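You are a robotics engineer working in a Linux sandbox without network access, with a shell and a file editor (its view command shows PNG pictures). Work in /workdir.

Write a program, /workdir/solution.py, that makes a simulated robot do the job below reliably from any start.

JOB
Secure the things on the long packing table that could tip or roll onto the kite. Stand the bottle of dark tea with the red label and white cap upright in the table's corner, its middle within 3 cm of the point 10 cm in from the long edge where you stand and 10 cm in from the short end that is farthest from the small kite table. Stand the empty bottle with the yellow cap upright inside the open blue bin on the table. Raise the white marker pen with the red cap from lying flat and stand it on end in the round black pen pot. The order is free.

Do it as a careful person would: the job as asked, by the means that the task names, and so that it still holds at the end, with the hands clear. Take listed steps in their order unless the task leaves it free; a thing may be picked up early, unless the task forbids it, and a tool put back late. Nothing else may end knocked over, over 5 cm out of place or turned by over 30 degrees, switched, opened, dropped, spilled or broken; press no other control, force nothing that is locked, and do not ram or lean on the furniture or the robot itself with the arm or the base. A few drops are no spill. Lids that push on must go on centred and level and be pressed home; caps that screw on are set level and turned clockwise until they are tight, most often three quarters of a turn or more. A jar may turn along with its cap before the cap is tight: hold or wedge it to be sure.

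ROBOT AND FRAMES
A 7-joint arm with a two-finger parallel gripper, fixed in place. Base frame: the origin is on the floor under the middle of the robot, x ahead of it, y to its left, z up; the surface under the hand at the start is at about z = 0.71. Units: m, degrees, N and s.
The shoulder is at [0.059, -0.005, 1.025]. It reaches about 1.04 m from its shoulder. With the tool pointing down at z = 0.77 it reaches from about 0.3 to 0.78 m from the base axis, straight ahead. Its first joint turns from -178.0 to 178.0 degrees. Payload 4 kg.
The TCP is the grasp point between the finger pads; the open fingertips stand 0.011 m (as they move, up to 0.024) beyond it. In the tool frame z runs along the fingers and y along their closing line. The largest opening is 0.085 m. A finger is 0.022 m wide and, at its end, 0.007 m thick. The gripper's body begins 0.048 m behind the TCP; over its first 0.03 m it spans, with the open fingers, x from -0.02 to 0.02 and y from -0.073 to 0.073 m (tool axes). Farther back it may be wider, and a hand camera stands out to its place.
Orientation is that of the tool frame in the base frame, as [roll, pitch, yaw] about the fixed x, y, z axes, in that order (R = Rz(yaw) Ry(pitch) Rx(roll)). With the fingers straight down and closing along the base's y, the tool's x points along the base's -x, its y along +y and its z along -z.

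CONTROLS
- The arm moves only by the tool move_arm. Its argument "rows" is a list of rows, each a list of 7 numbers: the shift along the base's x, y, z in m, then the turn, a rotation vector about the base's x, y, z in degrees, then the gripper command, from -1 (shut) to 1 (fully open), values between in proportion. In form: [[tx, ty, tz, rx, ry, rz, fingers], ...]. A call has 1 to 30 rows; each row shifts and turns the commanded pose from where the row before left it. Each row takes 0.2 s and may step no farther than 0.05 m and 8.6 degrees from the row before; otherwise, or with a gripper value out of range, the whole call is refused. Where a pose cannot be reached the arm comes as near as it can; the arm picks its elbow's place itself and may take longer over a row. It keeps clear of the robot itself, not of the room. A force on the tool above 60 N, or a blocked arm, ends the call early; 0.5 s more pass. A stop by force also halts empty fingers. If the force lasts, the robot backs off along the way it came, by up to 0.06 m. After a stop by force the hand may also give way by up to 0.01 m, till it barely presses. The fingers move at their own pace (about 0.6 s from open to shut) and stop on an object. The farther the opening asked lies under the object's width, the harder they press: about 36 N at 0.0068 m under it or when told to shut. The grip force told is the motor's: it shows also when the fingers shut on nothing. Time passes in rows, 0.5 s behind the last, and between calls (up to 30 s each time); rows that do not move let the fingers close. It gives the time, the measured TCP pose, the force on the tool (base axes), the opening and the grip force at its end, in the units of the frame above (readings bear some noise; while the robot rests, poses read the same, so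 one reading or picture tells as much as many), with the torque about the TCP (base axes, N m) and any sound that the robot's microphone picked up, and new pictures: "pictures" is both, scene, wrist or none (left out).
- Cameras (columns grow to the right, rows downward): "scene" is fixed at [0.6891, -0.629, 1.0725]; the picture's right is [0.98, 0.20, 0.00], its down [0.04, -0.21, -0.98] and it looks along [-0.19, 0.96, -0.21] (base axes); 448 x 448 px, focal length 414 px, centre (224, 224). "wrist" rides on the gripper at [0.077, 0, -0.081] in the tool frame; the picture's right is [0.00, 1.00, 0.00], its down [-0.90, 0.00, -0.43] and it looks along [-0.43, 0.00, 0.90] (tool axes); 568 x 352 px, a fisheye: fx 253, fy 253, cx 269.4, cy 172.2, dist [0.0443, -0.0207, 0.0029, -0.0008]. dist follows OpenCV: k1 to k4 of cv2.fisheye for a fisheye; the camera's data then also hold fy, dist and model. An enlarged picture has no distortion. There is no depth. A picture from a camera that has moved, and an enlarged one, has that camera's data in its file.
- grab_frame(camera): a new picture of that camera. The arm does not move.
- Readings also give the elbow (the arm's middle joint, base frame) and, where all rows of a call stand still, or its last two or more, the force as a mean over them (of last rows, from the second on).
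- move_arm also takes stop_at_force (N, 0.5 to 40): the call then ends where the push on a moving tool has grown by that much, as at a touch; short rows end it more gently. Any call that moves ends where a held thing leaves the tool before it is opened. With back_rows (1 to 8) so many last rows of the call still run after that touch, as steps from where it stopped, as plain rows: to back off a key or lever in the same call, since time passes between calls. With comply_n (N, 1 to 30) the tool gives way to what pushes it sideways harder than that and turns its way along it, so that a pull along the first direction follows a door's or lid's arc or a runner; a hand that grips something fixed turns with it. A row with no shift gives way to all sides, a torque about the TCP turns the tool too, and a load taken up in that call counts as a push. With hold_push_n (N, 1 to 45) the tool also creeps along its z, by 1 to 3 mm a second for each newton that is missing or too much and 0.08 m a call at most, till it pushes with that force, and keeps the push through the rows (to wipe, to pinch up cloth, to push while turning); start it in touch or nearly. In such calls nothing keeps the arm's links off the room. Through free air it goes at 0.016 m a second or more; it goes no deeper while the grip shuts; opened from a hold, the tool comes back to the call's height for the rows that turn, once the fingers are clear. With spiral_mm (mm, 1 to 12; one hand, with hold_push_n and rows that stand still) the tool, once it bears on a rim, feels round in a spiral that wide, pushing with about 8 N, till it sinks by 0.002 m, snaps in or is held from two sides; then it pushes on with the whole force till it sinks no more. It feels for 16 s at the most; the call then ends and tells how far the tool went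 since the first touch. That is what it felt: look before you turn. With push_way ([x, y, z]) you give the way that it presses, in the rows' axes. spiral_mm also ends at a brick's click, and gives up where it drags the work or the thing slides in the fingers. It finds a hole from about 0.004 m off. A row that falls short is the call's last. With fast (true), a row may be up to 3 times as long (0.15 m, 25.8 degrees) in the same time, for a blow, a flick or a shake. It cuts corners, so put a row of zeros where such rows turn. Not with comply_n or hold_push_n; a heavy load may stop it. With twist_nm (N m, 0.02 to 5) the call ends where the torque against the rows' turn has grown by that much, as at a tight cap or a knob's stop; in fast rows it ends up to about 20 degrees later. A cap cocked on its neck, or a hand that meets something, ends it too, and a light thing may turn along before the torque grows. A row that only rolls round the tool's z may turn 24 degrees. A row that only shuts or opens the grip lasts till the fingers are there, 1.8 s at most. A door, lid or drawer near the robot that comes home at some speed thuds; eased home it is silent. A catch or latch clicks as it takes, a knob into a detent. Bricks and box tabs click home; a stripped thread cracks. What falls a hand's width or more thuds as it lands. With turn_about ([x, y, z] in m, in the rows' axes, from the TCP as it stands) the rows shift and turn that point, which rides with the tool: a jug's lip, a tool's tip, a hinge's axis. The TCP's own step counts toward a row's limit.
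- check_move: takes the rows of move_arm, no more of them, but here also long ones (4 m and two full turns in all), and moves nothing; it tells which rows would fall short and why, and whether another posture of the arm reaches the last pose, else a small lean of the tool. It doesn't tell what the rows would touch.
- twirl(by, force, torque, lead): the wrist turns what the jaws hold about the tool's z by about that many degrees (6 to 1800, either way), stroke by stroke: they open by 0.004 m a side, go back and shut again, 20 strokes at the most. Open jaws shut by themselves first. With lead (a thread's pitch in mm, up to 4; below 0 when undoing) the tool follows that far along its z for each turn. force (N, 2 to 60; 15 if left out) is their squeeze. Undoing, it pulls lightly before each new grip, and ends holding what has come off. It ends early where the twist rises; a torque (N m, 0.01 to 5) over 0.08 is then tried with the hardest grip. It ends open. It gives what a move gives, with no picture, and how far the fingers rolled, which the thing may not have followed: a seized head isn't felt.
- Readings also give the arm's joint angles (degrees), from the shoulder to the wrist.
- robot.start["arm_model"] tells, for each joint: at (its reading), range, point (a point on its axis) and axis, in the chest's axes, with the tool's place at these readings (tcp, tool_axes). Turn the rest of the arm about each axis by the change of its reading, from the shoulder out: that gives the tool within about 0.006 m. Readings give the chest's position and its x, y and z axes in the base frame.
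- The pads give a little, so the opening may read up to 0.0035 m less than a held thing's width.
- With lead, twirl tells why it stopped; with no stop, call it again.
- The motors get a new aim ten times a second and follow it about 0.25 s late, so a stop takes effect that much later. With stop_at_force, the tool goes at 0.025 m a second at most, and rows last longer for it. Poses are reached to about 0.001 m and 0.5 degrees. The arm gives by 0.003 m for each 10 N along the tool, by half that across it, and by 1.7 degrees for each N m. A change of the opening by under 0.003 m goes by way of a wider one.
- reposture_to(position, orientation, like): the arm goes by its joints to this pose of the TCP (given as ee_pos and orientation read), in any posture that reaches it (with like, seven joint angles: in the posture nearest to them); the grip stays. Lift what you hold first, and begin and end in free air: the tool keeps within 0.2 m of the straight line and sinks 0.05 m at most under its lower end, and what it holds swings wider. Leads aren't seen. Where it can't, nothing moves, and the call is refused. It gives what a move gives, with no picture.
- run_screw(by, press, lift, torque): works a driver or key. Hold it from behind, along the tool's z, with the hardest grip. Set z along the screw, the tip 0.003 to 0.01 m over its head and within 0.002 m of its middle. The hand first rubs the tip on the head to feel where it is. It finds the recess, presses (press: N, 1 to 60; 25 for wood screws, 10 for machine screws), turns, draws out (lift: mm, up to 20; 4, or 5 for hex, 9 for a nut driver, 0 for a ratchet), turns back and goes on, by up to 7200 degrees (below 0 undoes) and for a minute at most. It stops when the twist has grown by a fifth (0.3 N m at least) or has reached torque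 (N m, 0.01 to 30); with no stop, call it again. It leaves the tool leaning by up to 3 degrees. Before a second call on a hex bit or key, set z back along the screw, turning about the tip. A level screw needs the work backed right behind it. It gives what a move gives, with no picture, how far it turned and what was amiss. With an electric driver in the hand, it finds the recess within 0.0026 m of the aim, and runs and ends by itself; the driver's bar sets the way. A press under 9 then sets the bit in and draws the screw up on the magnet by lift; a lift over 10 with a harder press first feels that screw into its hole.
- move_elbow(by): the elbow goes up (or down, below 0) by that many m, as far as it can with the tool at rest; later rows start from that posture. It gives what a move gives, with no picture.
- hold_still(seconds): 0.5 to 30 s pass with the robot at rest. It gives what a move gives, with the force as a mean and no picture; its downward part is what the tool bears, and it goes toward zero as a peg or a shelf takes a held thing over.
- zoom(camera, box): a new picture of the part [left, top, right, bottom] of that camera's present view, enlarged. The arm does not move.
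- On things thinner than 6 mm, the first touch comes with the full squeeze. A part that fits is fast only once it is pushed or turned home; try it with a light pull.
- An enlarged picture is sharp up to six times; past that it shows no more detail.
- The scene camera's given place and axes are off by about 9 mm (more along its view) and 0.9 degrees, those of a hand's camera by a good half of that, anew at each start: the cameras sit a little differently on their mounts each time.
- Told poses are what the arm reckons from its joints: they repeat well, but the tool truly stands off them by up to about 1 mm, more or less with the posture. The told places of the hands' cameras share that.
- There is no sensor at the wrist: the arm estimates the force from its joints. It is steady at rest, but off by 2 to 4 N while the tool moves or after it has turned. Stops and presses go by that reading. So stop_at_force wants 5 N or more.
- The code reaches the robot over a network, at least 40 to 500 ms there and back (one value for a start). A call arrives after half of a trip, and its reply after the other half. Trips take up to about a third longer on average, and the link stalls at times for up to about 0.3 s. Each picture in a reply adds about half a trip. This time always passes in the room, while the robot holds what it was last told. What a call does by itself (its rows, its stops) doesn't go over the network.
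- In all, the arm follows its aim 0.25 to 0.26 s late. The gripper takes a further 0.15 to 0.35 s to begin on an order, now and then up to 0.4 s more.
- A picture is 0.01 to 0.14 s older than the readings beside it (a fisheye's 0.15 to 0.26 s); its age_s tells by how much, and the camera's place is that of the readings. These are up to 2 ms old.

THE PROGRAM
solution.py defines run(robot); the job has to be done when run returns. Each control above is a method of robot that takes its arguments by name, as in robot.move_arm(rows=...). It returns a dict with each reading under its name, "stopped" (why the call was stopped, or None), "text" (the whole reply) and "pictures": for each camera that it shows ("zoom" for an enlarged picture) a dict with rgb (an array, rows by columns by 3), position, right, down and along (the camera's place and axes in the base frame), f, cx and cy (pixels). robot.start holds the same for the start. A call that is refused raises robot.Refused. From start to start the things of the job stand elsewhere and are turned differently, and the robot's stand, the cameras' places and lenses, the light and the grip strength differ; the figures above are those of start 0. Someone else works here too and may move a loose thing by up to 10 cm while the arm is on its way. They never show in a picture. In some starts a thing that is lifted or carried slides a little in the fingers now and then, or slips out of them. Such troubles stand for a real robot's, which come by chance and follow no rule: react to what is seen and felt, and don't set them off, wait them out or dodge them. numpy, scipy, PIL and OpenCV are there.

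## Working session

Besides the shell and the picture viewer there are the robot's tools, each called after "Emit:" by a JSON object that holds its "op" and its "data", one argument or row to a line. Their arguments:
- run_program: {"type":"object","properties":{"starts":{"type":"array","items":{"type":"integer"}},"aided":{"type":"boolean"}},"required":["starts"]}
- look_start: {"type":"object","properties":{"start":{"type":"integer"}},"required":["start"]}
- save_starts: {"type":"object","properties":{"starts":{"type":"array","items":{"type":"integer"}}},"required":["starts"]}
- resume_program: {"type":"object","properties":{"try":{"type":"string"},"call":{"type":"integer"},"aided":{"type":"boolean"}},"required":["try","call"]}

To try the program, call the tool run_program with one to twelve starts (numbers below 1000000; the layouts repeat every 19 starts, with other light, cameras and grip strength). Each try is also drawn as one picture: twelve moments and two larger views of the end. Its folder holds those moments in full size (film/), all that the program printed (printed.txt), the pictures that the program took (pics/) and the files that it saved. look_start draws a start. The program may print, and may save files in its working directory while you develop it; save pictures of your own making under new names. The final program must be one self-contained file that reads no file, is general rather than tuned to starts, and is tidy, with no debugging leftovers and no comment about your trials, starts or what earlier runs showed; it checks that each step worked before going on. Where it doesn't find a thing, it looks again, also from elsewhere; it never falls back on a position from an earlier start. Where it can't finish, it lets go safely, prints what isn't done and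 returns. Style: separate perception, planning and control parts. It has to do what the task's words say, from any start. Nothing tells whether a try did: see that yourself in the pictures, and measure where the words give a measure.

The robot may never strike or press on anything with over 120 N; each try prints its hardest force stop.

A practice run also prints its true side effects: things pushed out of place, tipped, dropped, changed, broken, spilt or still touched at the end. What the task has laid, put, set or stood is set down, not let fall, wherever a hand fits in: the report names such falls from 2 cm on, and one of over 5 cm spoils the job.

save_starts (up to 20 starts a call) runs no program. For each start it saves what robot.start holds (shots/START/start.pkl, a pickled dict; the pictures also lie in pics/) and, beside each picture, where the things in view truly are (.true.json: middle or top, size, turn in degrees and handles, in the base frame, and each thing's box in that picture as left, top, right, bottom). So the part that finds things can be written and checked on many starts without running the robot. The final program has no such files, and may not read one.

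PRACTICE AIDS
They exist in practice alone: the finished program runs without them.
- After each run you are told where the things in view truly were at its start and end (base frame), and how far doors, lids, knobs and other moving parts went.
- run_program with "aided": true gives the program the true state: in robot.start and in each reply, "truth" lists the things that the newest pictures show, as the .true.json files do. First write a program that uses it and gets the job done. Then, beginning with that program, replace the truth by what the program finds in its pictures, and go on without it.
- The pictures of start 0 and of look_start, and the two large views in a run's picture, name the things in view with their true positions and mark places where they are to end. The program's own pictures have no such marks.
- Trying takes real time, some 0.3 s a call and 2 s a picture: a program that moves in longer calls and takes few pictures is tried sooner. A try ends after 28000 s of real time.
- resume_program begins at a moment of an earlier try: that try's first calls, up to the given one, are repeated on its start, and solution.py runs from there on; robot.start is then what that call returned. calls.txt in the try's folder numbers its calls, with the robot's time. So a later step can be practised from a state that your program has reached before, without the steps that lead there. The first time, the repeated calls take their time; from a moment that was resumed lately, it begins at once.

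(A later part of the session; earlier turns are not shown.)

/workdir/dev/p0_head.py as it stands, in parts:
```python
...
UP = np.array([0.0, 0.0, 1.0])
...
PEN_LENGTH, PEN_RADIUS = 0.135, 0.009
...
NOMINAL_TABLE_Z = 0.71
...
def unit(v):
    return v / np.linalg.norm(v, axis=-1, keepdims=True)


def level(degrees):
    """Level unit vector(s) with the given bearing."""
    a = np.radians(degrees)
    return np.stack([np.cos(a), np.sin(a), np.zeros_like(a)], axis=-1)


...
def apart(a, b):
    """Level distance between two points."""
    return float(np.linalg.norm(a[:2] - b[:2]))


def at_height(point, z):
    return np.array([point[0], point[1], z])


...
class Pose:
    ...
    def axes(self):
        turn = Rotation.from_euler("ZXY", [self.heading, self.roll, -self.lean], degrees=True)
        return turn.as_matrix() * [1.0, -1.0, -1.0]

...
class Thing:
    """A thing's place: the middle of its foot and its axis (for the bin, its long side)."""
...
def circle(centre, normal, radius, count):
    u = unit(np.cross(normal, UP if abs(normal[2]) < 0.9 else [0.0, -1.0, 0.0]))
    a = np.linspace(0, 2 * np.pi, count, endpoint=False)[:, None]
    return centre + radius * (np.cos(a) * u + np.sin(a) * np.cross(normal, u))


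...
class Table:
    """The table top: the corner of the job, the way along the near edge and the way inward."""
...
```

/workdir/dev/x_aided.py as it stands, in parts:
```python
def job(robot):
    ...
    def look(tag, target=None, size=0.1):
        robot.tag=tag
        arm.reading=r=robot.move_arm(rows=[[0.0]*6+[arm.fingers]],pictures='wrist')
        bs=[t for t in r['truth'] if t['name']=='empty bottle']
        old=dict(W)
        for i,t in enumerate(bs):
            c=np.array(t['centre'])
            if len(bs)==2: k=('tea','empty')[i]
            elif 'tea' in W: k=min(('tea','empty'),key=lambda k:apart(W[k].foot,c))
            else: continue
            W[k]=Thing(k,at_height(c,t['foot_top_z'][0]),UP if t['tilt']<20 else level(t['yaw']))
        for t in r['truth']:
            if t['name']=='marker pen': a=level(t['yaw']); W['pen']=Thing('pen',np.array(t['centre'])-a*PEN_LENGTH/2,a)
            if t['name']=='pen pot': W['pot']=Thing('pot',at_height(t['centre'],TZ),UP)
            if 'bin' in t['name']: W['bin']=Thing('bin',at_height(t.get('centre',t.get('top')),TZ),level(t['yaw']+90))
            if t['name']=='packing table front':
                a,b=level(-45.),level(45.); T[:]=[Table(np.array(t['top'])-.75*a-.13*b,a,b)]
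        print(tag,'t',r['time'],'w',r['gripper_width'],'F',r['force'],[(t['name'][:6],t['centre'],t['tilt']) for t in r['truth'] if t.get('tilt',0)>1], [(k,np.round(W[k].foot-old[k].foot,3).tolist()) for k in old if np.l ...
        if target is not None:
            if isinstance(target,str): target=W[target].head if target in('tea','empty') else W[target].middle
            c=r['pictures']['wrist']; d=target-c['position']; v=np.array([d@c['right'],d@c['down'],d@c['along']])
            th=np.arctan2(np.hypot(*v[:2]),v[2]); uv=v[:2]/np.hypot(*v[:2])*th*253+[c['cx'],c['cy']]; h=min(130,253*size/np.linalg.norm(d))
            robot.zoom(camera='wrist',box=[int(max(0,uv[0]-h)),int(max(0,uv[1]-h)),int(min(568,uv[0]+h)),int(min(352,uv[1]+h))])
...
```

Emit:
{"op": "run_program", "data": {
  "starts": [3,4,5,6,7,8,9,10,11,12,13,14],
  "aided": true
}}

```text
start 3: the program ran to its end; ended at 156 s after 94 calls; force stops 0; side effects: none; picture: runs/005_start3/film.png
truly, at the start (base frame, m): empty bottle middle [0.308, 0.554, 0.823], turned 67.0 degrees; packing table front top [0.643, 0.134, 0.71], turned -45.0 degrees; empty bottle middle [0.532, 0.322, 0.823], turned 116.0 degrees; parts bin top [0.704, 0.149, 0.714], turned -44.0 degrees; marker pen middle [0.641, 0.432, 0.719], turned -37.0 degrees; pen pot middle [0.238, 0.405, 0.759], turned -59.0 degrees; lid middle [0.532, 0.322, 0.932], turned 116.0 degrees
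truly, at the end (base frame, m): empty bottle middle [0.161, 0.572, 0.823], turned 81.0 degrees; packing table front top [0.643, 0.134, 0.71], turned -45.0 degrees; empty bottle middle [0.705, 0.149, 0.827], turned 95.0 degrees; marker pen middle [0.239, 0.405, 0.781], turned 154.0 degrees; pen pot middle [0.238, 0.405, 0.759], turned -59.0 degrees; lid middle [0.705, 0.149, 0.936], turned 95.0 degrees

start 4: the program ran to its end; ended at 144 s after 95 calls; force stops 0; side effects: none; picture: runs/005_start4/film.png
truly, at the start (base frame, m): empty bottle middle [0.293, 0.387, 0.823], turned 117.0 degrees; packing table front top [0.679, 0.099, 0.71], turned -45.0 degrees; empty bottle middle [0.513, 0.237, 0.823], turned -25.0 degrees; marker pen middle [0.566, 0.446, 0.719], turned 67.0 degrees; pen pot middle [0.346, 0.552, 0.759], turned 138.0 degrees; lid middle [0.293, 0.387, 0.932], turned 117.0 degrees; lid middle [0.513, 0.237, 0.932], turned -25.0 degrees
truly, at the end (base frame, m): empty bottle middle [0.198, 0.538, 0.823], turned 133.0 degrees; packing table front top [0.679, 0.099, 0.71], turned -45.0 degrees; empty bottle middle [0.719, 0.073, 0.827], turned -46.0 degrees; parts bin top [0.719, 0.073, 0.714], turned 7.0 degrees; marker pen middle [0.358, 0.544, 0.779], turned 147.0 degrees; pen pot middle [0.346, 0.552, 0.759], turned 138.0 degrees; lid middle [0.719, 0.073, 0.936], turned -46.0 degrees

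start 5: the program ran to its end; ended at 133 s after 94 calls; force stops 0; side effects: none; picture: runs/005_start5/film.png
truly, at the start (base frame, m): empty bottle middle [0.461, 0.42, 0.823], turned 85.0 degrees; packing table front top [0.679, 0.029, 0.71], turned -45.0 degrees; empty bottle middle [0.497, 0.185, 0.823], turned -14.0 degrees; marker pen middle [0.556, 0.369, 0.719], turned 70.0 degrees; pen pot middle [0.273, 0.311, 0.759], turned 56.0 degrees; lid middle [0.497, 0.185, 0.932], turned -14.0 degrees; lid middle [0.461, 0.42, 0.932], turned 85.0 degrees
truly, at the end (base frame, m): empty bottle middle [0.198, 0.467, 0.823], turned 115.0 degrees; packing table front top [0.679, 0.029, 0.71], turned -45.0 degrees; empty bottle middle [0.726, 0.054, 0.827], turned -33.0 degrees; marker pen middle [0.285, 0.288, 0.775], turned 103.0 degrees; pen pot middle [0.283, 0.297, 0.759], turned 65.0 degrees; lid middle [0.726, 0.054, 0.936], turned -33.0 degrees

start 6: the program ran to its end; ended at 133 s after 94 calls; force stops 0; side effects: none; picture: runs/005_start6/film.png
truly, at the start (base frame, m): empty bottle middle [0.299, 0.344, 0.823], turned 112.0 degrees; empty bottle middle [0.431, 0.227, 0.823], turned 45.0 degrees; parts bin top [0.737, 0.081, 0.714], turned -49.0 degrees; marker pen middle [0.612, 0.323, 0.719], turned -10.0 degrees; pen pot middle [0.324, 0.513, 0.759], turned -33.0 degrees; lid middle [0.431, 0.227, 0.932], turned 45.0 degrees; lid middle [0.299, 0.344, 0.932], turned 112.0 degrees; bin marked CLIPS middle [0.737, 0.081, 0.772], turned -49.0 degrees
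truly, at the end (base frame, m): empty bottle middle [0.16, 0.502, 0.823], turned 135.0 degrees; empty bottle middle [0.736, 0.082, 0.827], turned 20.0 degrees; parts bin top [0.737, 0.081, 0.714], turned -49.0 degrees; marker pen middle [0.324, 0.512, 0.781], turned 133.0 degrees; pen pot middle [0.324, 0.513, 0.759], turned -33.0 degrees; lid middle [0.736, 0.082, 0.936], turned 20.0 degrees

start 7: the program ran to its end; ended at 160 s after 94 calls; force stops 0; side effects: none; picture: runs/005_start7/film.png
truly, at the start (base frame, m): empty bottle middle [0.288, 0.344, 0.823], turned 28.0 degrees; packing table front top [0.643, 0.064, 0.71], turned -45.0 degrees; empty bottle middle [0.502, 0.193, 0.823], turned 43.0 degrees; marker pen middle [0.523, 0.388, 0.719], turned 125.0 degrees; pen pot middle [0.247, 0.589, 0.759], turned -96.0 degrees; lid middle [0.288, 0.344, 0.932], turned 28.0 degrees
truly, at the end (base frame, m): empty bottle middle [0.16, 0.501, 0.823], turned 51.0 degrees; packing table front top [0.643, 0.064, 0.71], turned -45.0 degrees; empty bottle middle [0.756, -0.044, 0.827], turned 17.0 degrees; parts bin top [0.755, -0.042, 0.714], turned 165.0 degrees; marker pen middle [0.246, 0.59, 0.781], turned 151.0 degrees; pen pot middle [0.247, 0.589, 0.759], turned -96.0 degrees; lid middle [0.756, -0.044, 0.936], turned 17.0 degrees

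start 8: the program ran to its end; ended at 160 s after 94 calls; force stops 0; side effects: none; picture: runs/005_start8/film.png
truly, at the start (base frame, m): empty bottle middle [0.478, 0.296, 0.823], turned -173.0 degrees; packing table front top [0.679, 0.099, 0.71], turned -45.0 degrees; empty bottle middle [0.481, 0.46, 0.823], turned 47.0 degrees; parts bin top [0.64, 0.142, 0.714], turned 119.0 degrees; marker pen middle [0.631, 0.425, 0.719], turned 123.0 degrees; pen pot middle [0.285, 0.408, 0.759], turned 68.0 degrees; lid middle [0.478, 0.296, 0.932], turned -173.0 degrees; bin marked CLIPS middle [0.64, 0.142, 0.772], turned 119.0 degrees
truly, at the end (base frame, m): empty bottle middle [0.199, 0.537, 0.823], turned -133.0 degrees; empty bottle middle [0.64, 0.143, 0.827], turned 13.0 degrees; parts bin top [0.64, 0.142, 0.714], turned 119.0 degrees; marker pen middle [0.285, 0.408, 0.781], turned 130.0 degrees; pen pot middle [0.285, 0.408, 0.759], turned 68.0 degrees; lid middle [0.64, 0.143, 0.936], turned 13.0 degrees

start 9: the program ran to its end; ended at 169 s after 98 calls; force stops 0; side effects: none; picture: runs/005_start9/film.png
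truly, at the start (base frame, m): empty bottle middle [0.491, 0.177, 0.823], turned 122.0 degrees; empty bottle middle [0.514, 0.295, 0.823], turned -150.0 degrees; marker pen middle [0.624, 0.384, 0.719], turned -46.0 degrees; pen pot middle [0.382, 0.337, 0.759], turned -177.0 degrees; lid middle [0.514, 0.295, 0.932], turned -150.0 degrees
truly, at the end (base frame, m): empty bottle middle [0.199, 0.538, 0.823], turned 176.0 degrees; packing table front top [0.679, 0.099, 0.71], turned -45.0 degrees; empty bottle middle [0.683, 0.043, 0.827], turned -179.0 degrees; parts bin top [0.682, 0.042, 0.714], turned -42.0 degrees; marker pen middle [0.382, 0.336, 0.781], turned 152.0 degrees; pen pot middle [0.382, 0.337, 0.759], turned -177.0 degrees; lid middle [0.683, 0.043, 0.936], turned -179.0 degrees

start 10: the program ran to its end; ended at 182 s after 114 calls; force stops 0; side effects: none; picture: runs/005_start10/film.png
truly, at the start (base frame, m): empty bottle middle [0.326, 0.344, 0.823], turned -26.0 degrees; empty bottle middle [0.498, 0.184, 0.823], turned 135.0 degrees; marker pen middle [0.592, 0.455, 0.719], turned -42.0 degrees; pen pot middle [0.413, 0.432, 0.759], turned 32.0 degrees; lid middle [0.498, 0.184, 0.932], turned 135.0 degrees; lid middle [0.326, 0.344, 0.932], turned -26.0 degrees
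truly, at the end (base frame, m): empty bottle middle [0.233, 0.504, 0.823], turned -7.0 degrees; packing table front top [0.714, 0.064, 0.71], turned -45.0 degrees; empty bottle middle [0.704, 0.032, 0.827], turned 114.0 degrees; parts bin top [0.704, 0.033, 0.714], turned 140.0 degrees; marker pen middle [0.413, 0.433, 0.781], turned -14.0 degrees; pen pot middle [0.413, 0.432, 0.759], turned 32.0 degrees; lid middle [0.704, 0.032, 0.936], turned 114.0 degrees

start 11: the program ran to its end; ended at 222 s after 135 calls; force stops 0; side effects: none; picture: runs/005_start11/film.png
truly, at the start (base frame, m): empty bottle middle [0.41, 0.234, 0.823], turned 172.0 degrees; packing table front top [0.679, 0.029, 0.71], turned -45.0 degrees; empty bottle middle [0.478, 0.154, 0.823], turned -160.0 degrees; parts bin top [0.811, 0.018, 0.714], turned -139.0 degrees; marker pen middle [0.558, 0.403, 0.719], turned -85.0 degrees; pen pot middle [0.321, 0.327, 0.759], turned -172.0 degrees; lid middle [0.478, 0.154, 0.932], turned -160.0 degrees; lid middle [0.41, 0.234, 0.932], turned 172.0 degrees
truly, at the end (base frame, m): empty bottle middle [0.197, 0.468, 0.823], turned -149.0 degrees; packing table front top [0.679, 0.029, 0.71], turned -45.0 degrees; empty bottle middle [0.813, 0.019, 0.827], turned -179.0 degrees; parts bin top [0.811, 0.018, 0.714], turned -139.0 degrees; marker pen middle [0.323, 0.326, 0.781], turned -170.0 degrees; pen pot middle [0.321, 0.327, 0.759], turned -172.0 degrees; lid middle [0.813, 0.019, 0.936], turned -179.0 degrees

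start 12: the program ran to its end; ended at 134 s after 94 calls; force stops 0; side effects: none; picture: runs/005_start12/film.png
truly, at the start (base frame, m): empty bottle middle [0.315, 0.337, 0.823], turned 151.0 degrees; empty bottle middle [0.483, 0.282, 0.823], turned -160.0 degrees; marker pen middle [0.495, 0.454, 0.719], turned 102.0 degrees; pen pot middle [0.297, 0.523, 0.759], turned -160.0 degrees; lid middle [0.315, 0.337, 0.932], turned 151.0 degrees; lid middle [0.483, 0.282, 0.932], turned -160.0 degrees
truly, at the end (base frame, m): empty bottle middle [0.162, 0.502, 0.823], turned 178.0 degrees; packing table front top [0.643, 0.064, 0.71], turned -45.0 degrees; empty bottle middle [0.619, 0.072, 0.827], turned 173.0 degrees; marker pen middle [0.297, 0.523, 0.781], turned 152.0 degrees; pen pot middle [0.297, 0.523, 0.759], turned -160.0 degrees; lid middle [0.619, 0.072, 0.936], turned 173.0 degrees

start 13: the program ran to its end; ended at 173 s after 95 calls; force stops 0; side effects: none; picture: runs/005_start13/film.png
truly, at the start (base frame, m): empty bottle middle [0.504, 0.144, 0.823], turned 79.0 degrees; packing table front top [0.679, 0.099, 0.71], turned -45.0 degrees; empty bottle middle [0.462, 0.273, 0.823], turned -129.0 degrees; marker pen middle [0.476, 0.482, 0.719], turned 5.0 degrees; pen pot middle [0.308, 0.436, 0.759], turned -69.0 degrees; lid middle [0.504, 0.144, 0.932], turned 79.0 degrees; lid middle [0.462, 0.273, 0.932], turned -129.0 degrees; bin marked CLIPS middle [0.739, 0.107, 0.772], turned 31.0 degrees
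truly, at the end (base frame, m): empty bottle middle [0.199, 0.537, 0.823], turned 136.0 degrees; packing table front top [0.679, 0.099, 0.71], turned -45.0 degrees; empty bottle middle [0.74, 0.108, 0.827], turned -154.0 degrees; parts bin top [0.739, 0.107, 0.714], turned 31.0 degrees; marker pen middle [0.308, 0.434, 0.781], turned 18.0 degrees; pen pot middle [0.308, 0.436, 0.759], turned -69.0 degrees; lid middle [0.74, 0.108, 0.936], turned -154.0 degrees

start 14: the program ran to its end; ended at 157 s after 94 calls; force stops 0; side effects: none; picture: runs/005_start14/film.png
truly, at the start (base frame, m): empty bottle middle [0.294, 0.467, 0.823], turned -37.0 degrees; packing table front top [0.679, 0.17, 0.71], turned -45.0 degrees; empty bottle middle [0.595, 0.369, 0.823], turned -173.0 degrees; parts bin top [0.731, 0.044, 0.714], turned 53.0 degrees; marker pen middle [0.533, 0.586, 0.719], turned 142.0 degrees; pen pot middle [0.448, 0.365, 0.759], turned -53.0 degrees; lid middle [0.595, 0.369, 0.932], turned -173.0 degrees; lid middle [0.294, 0.467, 0.932], turned -37.0 degrees
truly, at the end (base frame, m): empty bottle middle [0.198, 0.608, 0.823], turned -24.0 degrees; packing table front top [0.679, 0.17, 0.71], turned -45.0 degrees; empty bottle middle [0.732, 0.045, 0.827], turned 156.0 degrees; marker pen middle [0.451, 0.364, 0.781], turned 118.0 degrees; pen pot middle [0.448, 0.365, 0.759], turned -53.0 degrees; lid middle [0.732, 0.045, 0.936], turned 156.0 degrees
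```

```bash
cd /workdir; f(){ sed 's/: the force on the tool changed.*got//' runs/005_start$1/out.txt | cut -c1-210; }; for s in 4 5; do echo == $s; f $s | sed -n '/g_pen/,/e_pot/p'; done; for s in 9 10 11; do echo == $s; f $s | grep -E -B2 -A3 "SETBACK|^[vrs].*\[\('(tea|empty|pen|pot|bin)', \[[^]]*\]\)\]$" | grep -v ^grasp; done
```

```text
== 4
g_pen t 107.2 w 0.0168 F [-2.7, -0.5, 1.6] [] []
l_pen t 110.0 w 0.0168 F [-1.8, 1.0, 1.6] [] [('pen', [-0.001, 0.0, 0.044])]
stand 0.4371023465646817 Pose(at=array([0.3598, 0.539 , 0.8369]), heading=-42.389393997923136, lean=np.float64(-50.00004297036059), roll=np.float64(-0.06427874181821613)) [ 39.  60.   0.  69. -53.  72. -54.]
c_pen t 120.2 w 0.0168 F [-1.7, -0.9, -0.9] [('marker', [0.341, 0.554, 0.897], 97)] [('pen', [-0.149, 0.126, 0.134])]
   [call 83 t 126.2 stopped in row 12"} [0.3602, 0.5395, 0.8395] 0.0168 ]
touch stopped in row 12 [0.0004 0.0005 0.0026] [1.2, -1.1, 1.2] [38.8, 60.0, 0.5, 68.7, -52.7, 72.5, -54.0]
d_pen t 127.0 w 0.0168 F [1.1, -1.1, 0.8] [('marker', [0.341, 0.554, 0.782], 97)] [('pen', [0.0, 0.0, -0.115])]
o_pen t 131.9 w 0.0424 F [0.7, -0.6, 0.3] [('marker', [0.358, 0.544, 0.779], 112)] [('pen', [0.023, -0.002, -0.003])]
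e_pot t 136.1 w 0.0848 F [0.8, 2.0, 1.7] [('marker', [0.358, 0.544, 0.779], 112)] []
== 5
g_pen t 101.6 w 0.0168 F [-1.6, -0.4, 0.4] [('marker', [0.557, 0.369, 0.719], 2)] []
l_pen t 104.2 w 0.0168 F [-0.6, -1.2, -0.9] [('marker', [0.562, 0.367, 0.763], 2)] [('pen', [0.005, -0.002, 0.044])]
stand 0.3858154064856963 Pose(at=array([0.2921, 0.3046, 0.838 ]), heading=-19.406754392181057, lean=np.float64(-50.164980642912575), roll=np.float64(0.3041922261787457)) [ 26.  51.   0.  94. -34.  78. -25.]
   [call 78 t 109.8 None {'heard': 'thud'} [0.2926, 0.305, 0.956] 0.0 ]
   [call 79 t 110.6 stopped in row 1: the held thing left the tool; the commanded pose is now the measured one {'stopped in row 1': 'the held thing left the tool; the commanded pose is now the measured one'} [0
c_pen t 110.6 w 0.0 F [1.7, -1.1, -0.9] [('marker', [0.281, 0.296, 0.779], 96)] [('pen', [-0.255, -0.075, 0.016])]
touch None [-0.0005 -0.0004 -0.0077] [-0.2, -1.1, -1.7] [44.4, 54.5, 30.3, 94.7, -49.5, 90.7, -9.4]
d_pen t 117.2 w 0.0 F [0.3, -0.9, -1.8] [('marker', [0.281, 0.296, 0.779], 96)] []
o_pen t 121.9 w 0.0425 F [-1.0, 0.0, -1.3] [('marker', [0.285, 0.288, 0.775], 78)] [('pen', [0.016, -0.006, -0.004]), ('pot', [0.01, -0.014, 0.0])]
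e_pot t 126.1 w 0.0846 F [-1.2, 0.1, -1.4] [('marker', [0.285, 0.288, 0.775], 78)] []
== 9
v_pot t 113.5 w 0.0704 F [-0.7, 0.8, -1.7] [] []
v_pen t 117.9 w 0.0704 F [-1.9, 2.1, -1.6] [] []
r_pen t 123.2 w 0.0424 F [-1.0, -0.9, -1.8] [('marker', [0.626, 0.304, 0.719], 18)] [('pen', [0.005, -0.078, 0.0])]
r_pen t 126.7 w 0.0424 F [-1.4, 1.4, -0.2] [('marker', [0.626, 0.304, 0.719], 18)] []
[72.5, 78.7, 55.8, 61.1, -17.7, 60.1, -89.9] Pose(at=array([0.5888, 0.3461, 0.737 ]), heading=np.float64(-49.020059645376534), lean=np.float64(39.80107292734248), roll=np.float64(-0.3841397640015556)) [0.1, -0.
== 10
stand 0.026462328268739815 Pose(at=array([0.4268, 0.4206, 0.8375]), heading=-39.25327634672378, lean=np.float64(-49.999637082136246), roll=np.float64(0.0714419162398724)) [ 26.  61.   0.  68. -45.  81. -46.]
   [call 78 t 118.9 stopped in row 10: the held thing left the tool; the commanded pose is now the measured one {'stopped in row 10': 'the held thing left the tool; the commanded pose is now the measured one'} 
SETBACK pen the move ended early (stopped in row 10: the held thing left the tool; the commanded pose is now the measured one)
x_pen t 119.8 w 0.0 F [-1.1, 1.7, -0.4] [('marker', [0.551, 0.455, 0.72], 36)] [('pen', [-0.04, 0.002, -0.045])]
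x2_pen t 125.2 w 0.0852 F [-2.6, 2.0, -0.9] [('marker', [0.551, 0.455, 0.72], 36)] []
v_pot t 128.3 w 0.0852 F [-0.4, 1.0, 0.0] [('marker', [0.551, 0.455, 0.72], 36)] []
== 11
l_tea t 87.4 w 0.0308 F [-0.1, -0.4, -5.7] [] [('tea', [0.0, 0.0, 0.025])]
   [call 53 t 91.9 stopped in row 17: the held thing left the tool; the commanded pose is now the measured one {'stopped in row 17': 'the held thing left the tool; the commanded pose is now the measured one'} [
SETBACK tea the move ended early (stopped in row 17: the held thing left the tool; the commanded pose is now the measured one)
x_tea t 92.8 w 0.0 F [0.1, 1.4, -1.0] [] [('tea', [-0.005, 0.269, -0.025])]
x2_tea t 98.1 w 0.0848 F [1.4, 0.6, -2.1] [] []
v_corner t 101.4 w 0.0848 F [-0.3, 1.9, -0.2] [] []
--
stand 0.4937369065284622 Pose(at=array([0.3348, 0.3166, 0.8378]), heading=-38.59564727361585, lean=np.float64(-49.60038764885128), roll=np.float64(0.19443545508108115)) [ 20.  49.   0.  98. -44.  71. -29.]
   [call 99 t 159.3 stopped in row 13: the held thing left the tool; the commanded pose is now the measured one {'stopped in row 13': 'the held thing left the tool; the commanded pose is now the measured one'} 
SETBACK pen the move ended early (stopped in row 13: the held thing left the tool; the commanded pose is now the measured one)
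x_pen t 160.2 w 0.0 F [-0.9, -0.7, -0.8] [('marker', [0.389, 0.241, 0.718], 54)] [('pen', [-0.147, -0.164, -0.047])]
x2_pen t 165.1 w 0.0848 F [0.4, 0.9, -0.8] [('marker', [0.389, 0.241, 0.718], 54)] []
v_pot t 169.2 w 0.0848 F [1.6, -1.2, -1.3] [('marker', [0.389, 0.241, 0.718], 54)] []
```

```bash
cd /workdir/dev; cat > mont.py <<'E'
import pickle,cv2,numpy as np,sys
def load(run):
    return pickle.load(open(f'/workdir/runs/{run}/log.pkl','rb'))
def grid(ims,cols,w,h,name='/workdir/dev/v.png'):
    out=[]
    for t,x in ims:
        s=min(w/x.shape[1],h/x.shape[0]); y=cv2.resize(np.ascontiguousarray(x),None,fx=s,fy=s,interpolation=cv2.INTER_AREA if s<1 else cv2.INTER_CUBIC)[:h,:w]
        c=np.zeros((h,w,3),np.uint8); c[:y.shape[0],:y.shape[1]]=y; cv2.putText(c,str(t),(3,14),0,.5,(0,255,0),1); out.append(c)
    while len(out)%cols: out.append(out[0]*0)
    cv2.imwrite(name,np.vstack([np.hstack(out[i:i+cols]) for i in range(0,len(out),cols)])[...,::-1])
if __name__=='__main__':
    runs=sys.argv[1].split(','); cam=sys.argv[2]; tags=sys.argv[3].split(','); ims=[]
    for run in runs:
        for i,(tag,name,kw,r) in enumerate(load(run)):
            if cam in r.get('pictures',{}) and (tags==['all'] or tag in tags or str(i) in tags): ims.append((f'{run[9:]} {i} {tag}',r['pictures'][cam]['rgb']))
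    w=int(sys.argv[5]); grid(ims,int(sys.argv[4]),w,w if cam!='wrist' else w*352//568)
E
python3 mont.py 005_start4 wrist s0,s1,s2,s3,v_bin,v_empty,r_empty,l_empty,c_empty,v_corner,v_tea,r_tea,l_tea,c_tea,v_pot,v_pen,r_pen,g_pen,l_pen,c_pen,d_pen,o_pen,e_pot,e0 4 450
```

```text
(no output)
```

View /workdir/dev/v.png

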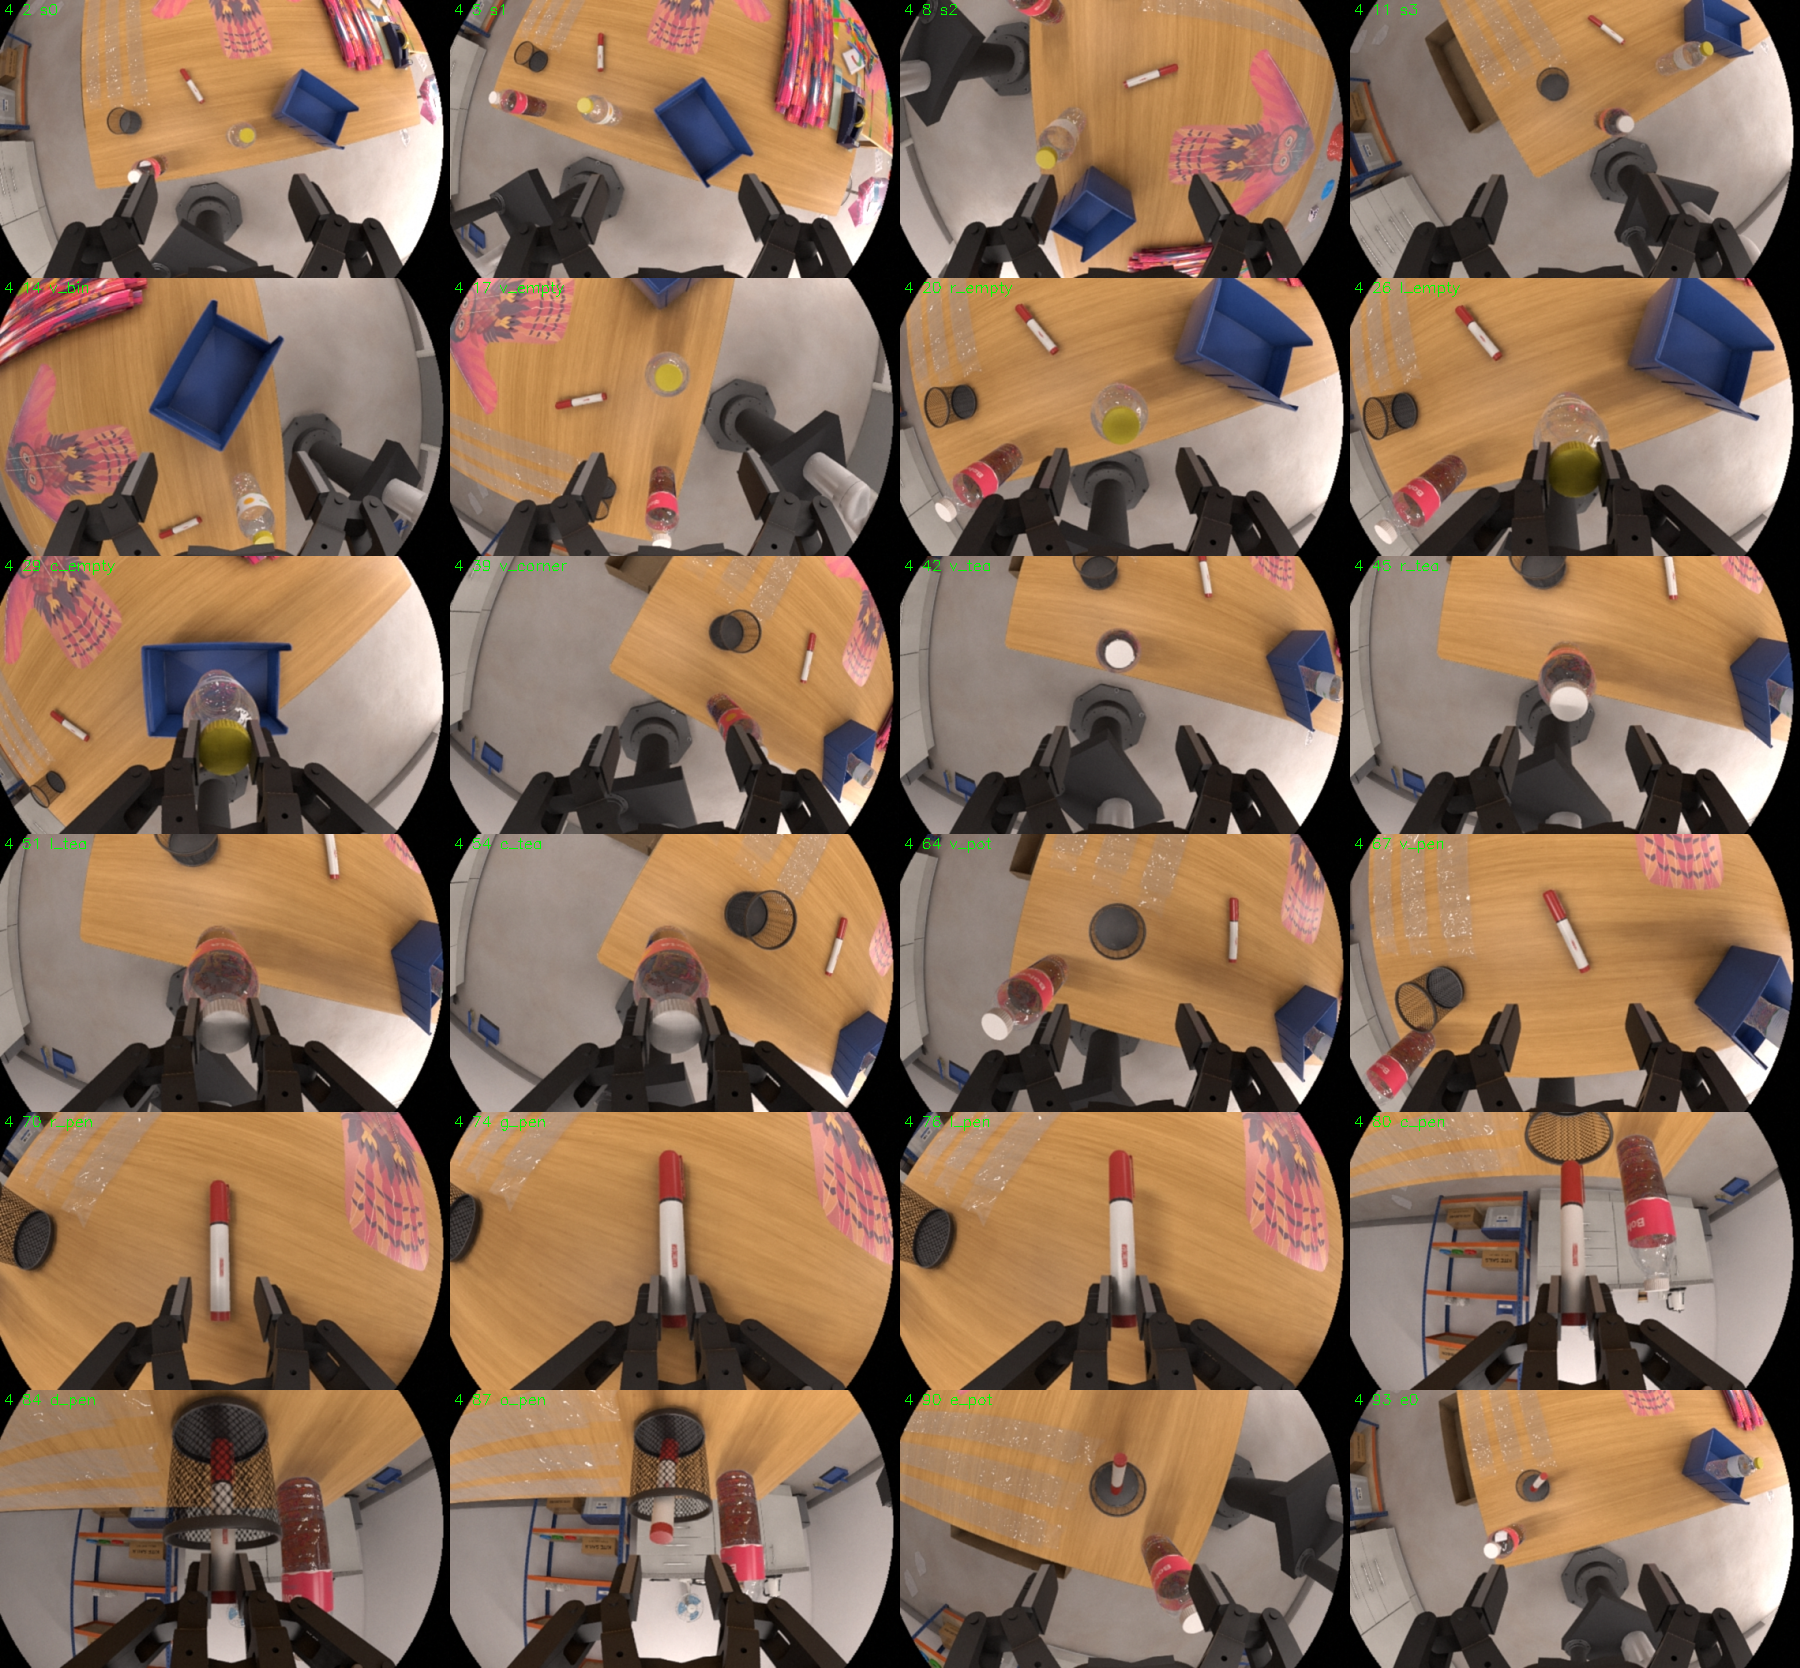

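```bash
cd /workdir/dev; cat > p1a_cam.py <<'E'

# ======================================================================================
# Perception
# ======================================================================================

class View:
    """A picture from the hand camera. `mount` (turn, shift) corrects the camera's told place."""

    def __init__(self, picture, mount):
        self.rgb = np.asarray(picture["rgb"])
        self.focal = np.array([picture["f"], picture.get("fy", picture["f"])])
        self.centre = np.array([picture["cx"], picture["cy"]]) - 0.5
        self.dist = picture.get("dist")
        self.told_axes = np.column_stack([picture["right"], picture["down"], picture["along"]])
        self.told_eye = np.array(picture["position"], float)
        self.remount(mount)

    def remount(self, mount):
        self.axes = self.told_axes @ Rotation.from_rotvec(mount[:3]).as_matrix()
        self.eye = self.told_eye + self.told_axes @ mount[3:]

    def _radius(self, angle):
        if self.dist is None:
            return np.tan(np.minimum(angle, 1.5))
        return angle * np.polyval([*self.dist[::-1], 1.0], np.minimum(angle, 1.5) ** 2)

    def project(self, points):
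        local = (points - self.eye) @ self.axes
        off = np.linalg.norm(local[..., :2], axis=-1, keepdims=True) + 1e-12
        return self.centre + self.focal * local[..., :2] / off * self._radius(np.arctan2(off, local[..., 2:]))

    def rays(self, pixels):
        flat = (pixels - self.centre) / self.focal
        off = np.linalg.norm(flat, axis=-1, keepdims=True) + 1e-12
        table = np.linspace(0, 1.5, 600)
        angle = np.interp(off, self._radius(table), table)
        return np.concatenate([np.sin(angle) * flat / off, np.cos(angle)], axis=-1) @ self.axes.T

    def on_level(self, pixels, z):
        """Where the pixels' rays meet the level plane at height z."""
        rays = self.rays(pixels)
        return self.eye + rays * (z - self.eye[2]) / np.minimum(rays[..., 2:], -1e-3)

    def shows(self, pixels):
        """Whether pixels lie in the frame and inside the lens's circle."""
        inside = np.all((pixels > 1) & (pixels < np.array(self.rgb.shape[1::-1]) - 2), axis=-1)
        return inside & ((self.dist is None) | (np.linalg.norm((pixels - self.centre) / self.focal, axis=-1) < 1.12))


def sample(image, pixels):
    """Interpolated values of an image at an array of pixels."""
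    flat = pixels.reshape(-1, 2).astype(np.float32)
    block = np.resize(flat, (len(flat) // 1024 + 1, 1024, 2))
    values = cv2.remap(image, block, None, cv2.INTER_LINEAR, borderMode=cv2.BORDER_REPLICATE)
    return values.reshape(-1, *image.shape[2:])[:len(flat)].reshape(*pixels.shape[:-1], *image.shape[2:])


def grid(centre, half, step):
    """A square, level array of points."""
    marks = np.arange(-half, half + step / 2, step)
    x, y = np.meshgrid(marks, marks)
    return centre + np.stack([x, y, np.zeros_like(x)], axis=-1)


def texture_matches(views, z, slack):
    """Pixel pairs (view, pixels, view, pixels) that show the same spot of the table's texture."""
    step, half = 0.0015, 14
    reach = half + int(slack / step)
    points = grid(np.mean([v.on_level(v.centre * [1.0, 0.6], z) for v in views], axis=0), 0.55, step)
    maps = []
    for view in views:
        pixels = view.project(points)
        flat = np.log(sample(view.rgb.astype(np.float32), pixels) + 20)
        flat = cv2.GaussianBlur(flat, None, 1.2) - cv2.GaussianBlur(flat, None, 6)
        usable = view.shows(pixels) & (unit(view.eye - points)[..., 2] > 0.6)
        maps.append((view, flat, cv2.erode(usable.astype(np.uint8), np.ones((2 * reach + 3,) * 2), borderValue=0)))
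    pairs = []
    for (a, flat_a, usable_a), (b, flat_b, usable_b) in itertools.combinations(maps, 2):
        corners = cv2.goodFeaturesToTrack(flat_a.mean(axis=2), 400, 0.001, 10, mask=usable_a & usable_b, blockSize=9)
        found = []
        for col, row in ([] if corners is None else corners[:, 0].astype(int)):
            fit = cv2.matchTemplate(flat_b[row - reach:row + reach + 1, col - reach:col + reach + 1],
                                    flat_a[row - half:row + half + 1, col - half:col + half + 1], cv2.TM_CCOEFF_NORMED)
            _, peak, _, (i, j) = cv2.minMaxLoc(fit)
            if peak < 0.75 or min(i, j) < 1 or max(i, j) > len(fit) - 2:
                continue
            top = fit[j - 1:j + 2, i - 1:i + 2]
            slope = np.array([top[1, 2] - top[1, 0], top[2, 1] - top[0, 1]]) / 2
            skew = (top[0, 0] + top[2, 2] - top[0, 2] - top[2, 0]) / 4
            curve = -np.array([[top[1] @ [1, -2, 1], skew], [skew, top[:, 1] @ [1, -2, 1]]])
            if np.linalg.eigvalsh(curve)[0] > 0.02:
                shift = np.array([i, j]) - (reach - half) + np.linalg.solve(curve, slope)
                found.append((points[row, col], points[row, col] + step * np.r_[shift, 0]))
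        if found:
            found = np.array(found)
            pairs.append((a, a.project(found[:, 0]), b, b.project(found[:, 1])))
    return pairs


def calibrate(views):
    """The camera's mount and the table's height that make the views agree on the table top."""
    spread = np.array([0.01] * 3 + [0.005] * 3 + [0.005])
    guess = np.zeros(7)

    def misfit(guess, pairs):
        for view in views:
            view.remount((guess * spread)[:6])
        z = NOMINAL_TABLE_Z + (guess * spread)[6]
        gaps = [(a.on_level(in_a, z) - b.on_level(in_b, z))[:, :2] / 0.001 for a, in_a, b, in_b in pairs]
        return np.concatenate(gaps + [np.zeros((0, 2))])

    for slack, tolerances in ((0.036, (20, 8, 4, 2)), (0.008, (2, 1, 0.7))):
        pairs = texture_matches(views, NOMINAL_TABLE_Z + (guess * spread)[6], slack)
        for tolerance in tolerances:
            weights = 1 / (1 + (misfit(guess, pairs) ** 2).sum(axis=1, keepdims=True) / tolerance ** 2)
            guess = optimize.least_squares(lambda g: np.r_[(weights * misfit(g, pairs)).ravel(), g], guess).x
        agreeing = int((np.linalg.norm(misfit(guess, pairs), axis=1) < 1).sum())
    return (guess * spread)[:6], NOMINAL_TABLE_Z + (guess * spread)[6], agreeing

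E
cat > common.py <<'E'
import pickle,glob,sys,time,os
from mont import load,grid as montage
import numpy as np
np.set_printoptions(precision=3,suppress=True,linewidth=200)
for f in sorted(glob.glob('/workdir/dev/p[0-9]*.py')): exec(compile(open(f).read(),f,'exec'))
RUNS=[f'004_start{i}' for i in range(3)]+[f'005_start{i}' for i in range(3,15)]
def frames(run):
    """yield tag, reading, truth dict (accumulated), zoom"""
    W={}; log=load(run); out=[]
    for i,(tag,name,kw,r) in enumerate(log):
        if 'wrist' not in r.get('pictures',{}): continue
        tr=r.get('truth',[]); bs=[t for t in tr if t['name']=='empty bottle']; lids=[np.array(t['centre']) for t in tr if t['name']=='lid']
        for j,t in enumerate(bs):
            c=np.array(t['centre'])
            if len(bs)==2: k=('tea','empty')[j]
            elif 'tea' in W: k=min(('tea','empty'),key=lambda k:apart(W[k].middle,c))
            else: continue
            ax=UP
            if t['tilt']>3:
                l=[l for l in lids if abs(np.linalg.norm(l-c)-.109)<.004]
                if not l: continue
                ax=unit(l[0]-c)
            W[k]=Thing(k,c-.113*ax,ax)
        for t in tr:
            if t['name']=='marker pen': a=level(float(t['yaw'])) if t['foot_top_z'][1]-t['foot_top_z'][0]<.05 else UP; W['pen']=Thing('pen',np.array(t['centre'])-a*PEN_LENGTH/2,a)
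            if t['name']=='pen pot': W['pot']=Thing('pot',at_height(t['centre'],.71),UP)
            if 'bin' in t['name']: W['bin']=Thing('bin',at_height(t.get('centre',t.get('top')),.71),level(t['yaw']-90.))
            if t['name']=='packing table front': a,b=level(-45.),level(45.); W['table']=Table(np.array(t['top'])-.75*a-.13*b,a,b)
        z=log[i+1][3]['pictures'].get('zoom') if i+1<len(log) else None
        out.append((tag,r,dict(W),z))
    return out
E
cat > t_cal.py <<'E'
from common import *
M={}
for run in RUNS:
    fr=[f for f in frames(run) if f[0] in('s0','s1','s2','s3')]
    t=time.time(); a=calibrate([View(f[1]['pictures']['wrist'],np.zeros(6)) for f in fr]); t=time.time()-t
    b=calibrate([View(f[3],np.zeros(6)) for f in fr]); M[run]=(a,b)
    print(run[9:],*[f'{np.degrees(m[:3]).round(2)} {(m[3:]*1e3).round(1)} {z:.4f} {n} |' for m,z,n in (a,b)],round(t,1))
pickle.dump(M,open('mounts.pkl','wb'))
E
python3 t_cal.py
```

```text
0 [ 0.08  0.11 -0.52] [-2.4  3.7 -3.1] 0.7062 155 | [ 0.15  0.24 -0.41] [-5.   5.2 -9. ] 0.7114 339 | 5.1
1 [ 0.05 -0.08  0.05] [ 1.8 -4.1 -3. ] 0.7074 93 | [0.03 0.03 0.12] [-0.2 -4.1 -4.5] 0.7094 444 | 5.2
2 [-0.05 -0.04  0.16] [ -1.6  -1.7 -14.6] 0.7061 212 | [-0.04  0.14  0.19] [ -4.3  -1.2 -17.1] 0.7085 460 | 5.4
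3 [-0.36  0.38 -0.11] [ 2.4 -3.2  8.1] 0.7131 138 | [-0.44  0.37 -0.09] [ 2.3 -4.8 10. ] 0.7114 343 | 5.6
4 [ 0.44 -0.32 -0.48] [-4.7 -2.9  2.1] 0.7037 152 | [ 0.47 -0.23 -0.29] [-7.  -1.8 -3.8] 0.7089 352 | 5.6
5 [-0.71  0.02  0.66] [-1.8 -3.   5.3] 0.7124 186 | [-0.78  0.15  0.66] [-3.6 -4.1  6.4] 0.7121 277 | 5.6
6 [-0.38 -0.44 -0.04] [  4.6   1.4 -13.2] 0.7025 186 | [-0.39 -0.32  0.06] [  1.9   2.2 -19.3] 0.7079 414 | 5.4
7 [-0.31  0.03 -0.28] [-0.4  0.8  2.2] 0.7066 151 | [-0.29  0.09 -0.2 ] [-1.8  1.1 -0. ] 0.7091 645 | 5.9
8 [ 0.1   0.02 -0.4 ] [ 6.6 -2.2  1.2] 0.7095 170 | [ 0.17  0.16 -0.36] [ 4.7 -1.3 -0.1] 0.7111 492 | 5.9
9 [-0.08  0.04 -0.03] [ 2.7 -1.  -2.1] 0.7067 97 | [-0.16  0.08  0.  ] [ 1.4 -1.8 -5.2] 0.7089 480 | 6.1
10 [-0.04 -0.04  0.14] [ 1.4 -4.2  2.8] 0.7097 176 | [-0.05  0.07  0.18] [-0.1 -4.6  3.3] 0.7099 357 | 6.0
11 [-0.53 -0.03 -0.25] [3.6 1.6 0.5] 0.7045 124 | [-0.66 -0.12 -0.16] [ 3.2  0.7 -6.5] 0.7093 630 | 5.8
12 [ 0.19 -0.35  0.32] [ 1.2 -2.7 -1.3] 0.7077 136 | [ 0.23 -0.12  0.36] [-1.8 -2.3 -1.6] 0.7089 663 | 6.2
13 [-0.24 -0.45  0.21] [ 4.7 -2.4  1.4] 0.7077 192 | [-0.22 -0.27  0.3 ] [ 2.  -1.8 -1.1] 0.7106 286 | 5.2
14 [-0.4  -0.11 -0.02] [-2.4  5.3 -4.3] 0.7125 115 | [-0.42 -0.04 -0.01] [-3.8  5.3 -6.9] 0.7152 410 | 5.6
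```

```bash
cd /workdir/dev; cat > t_zf.py <<'E'
from common import *
for run in RUNS[:8]:
    out=[]
    for tag,r,W,z in frames(run):
        if tag not in('s1','s2','v_bin','v_pen'): continue
        a=View(r['pictures']['wrist'],np.zeros(6)); b=View(z,np.zeros(6))
        uv=np.stack(np.meshgrid(np.arange(568.),np.arange(568.)),-1); px=a.project(a.eye+b.rays(uv))
        A=sample(a.rgb.astype(np.float32).mean(2).astype(np.float32),px); B=cv2.GaussianBlur(b.rgb.astype(np.float32).mean(2).astype(np.float32),None,b.focal[0]/253*.6)
        m=cv2.erode(a.shows(px).astype(np.uint8),np.ones((15,15)))
        c,w=cv2.findTransformECC(B,A,np.eye(2,3,dtype=np.float32),cv2.MOTION_AFFINE,(3,100,1e-6),m,5)
        d=(w@np.r_[b.centre,1]-b.centre)*253/b.focal[0]
        out.append(f'{b.focal[0]:.0f} s={w[0,0]:.4f},{w[1,1]:.4f} d={d.round(2)}')
    print(run[9:],' | '.join(out))
E
python3 t_zf.py; python3 mont.py 005_start5,005_start9,005_start11 zoom s1,v_empty,r_empty,v_tea,r_tea,c_tea,v_pot,e_pot 8 225
```

```text
0 567 s=1.0009,0.9989 d=[-0.02 -0.2 ] | 409 s=1.0007,0.9998 d=[-0.27 -0.11] | 442 s=1.0000,0.9981 d=[-0.17 -0.13] | 747 s=1.0002,1.0002 d=[-0.26 -0.15] | 750 s=1.0014,0.9984 d=[-0.1  -0.32] | 754 s=1.0013,0.9985 d=[-0.19 -0.21]
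1 565 s=0.9994,0.9982 d=[-0.42 -0.16] | 408 s=1.0005,0.9995 d=[-0.18 -0.23] | 439 s=0.9994,0.9994 d=[-0.16 -0.2 ] | 747 s=1.0016,0.9990 d=[-0.07 -0.23]
2 558 s=0.9974,0.9973 d=[-0.59 -0.47] | 405 s=1.0007,0.9998 d=[-0.17 -0.13] | 433 s=0.9993,0.9989 d=[-0.18 -0.16] | 726 s=1.0211,0.9998 d=[-1.52 -0.22]
3 563 s=1.0030,0.9985 d=[ 0.22 -0.18] | 407 s=0.9999,0.9994 d=[-0.21 -0.11] | 439 s=1.0004,0.9992 d=[-0.12 -0.07] | 749 s=1.0032,1.0027 d=[0.08 0.1 ]
4 568 s=0.9984,0.9985 d=[-0.23 -0.31] | 408 s=1.0008,0.9988 d=[-0.21 -0.16] | 442 s=1.0003,0.9987 d=[-0.13 -0.05] | 746 s=1.0205,0.9994 d=[-0.71 -0.29]
5 567 s=0.9983,0.9976 d=[-0.47 -0.4 ] | 407 s=1.0008,1.0000 d=[-0.18  0.  ] | 442 s=1.0006,0.9981 d=[-0.15 -0.12] | 752 s=1.0255,1.0025 d=[-0.9  -0.11]
6 558 s=0.9987,0.9978 d=[-0.29 -0.22] | 405 s=1.0011,0.9996 d=[-0.26 -0.02] | 431 s=0.9996,0.9986 d=[-0.13 -0.18] | 722 s=1.0025,1.0005 d=[0.04 0.06]
7 564 s=0.9981,0.9988 d=[-0.33 -0.28] | 409 s=1.0002,1.0002 d=[-0.16 -0.12] | 442 s=0.9994,0.9991 d=[-0.14 -0.08] | 747 s=1.0051,1.0018 d=[-1.13 -0.11]
```

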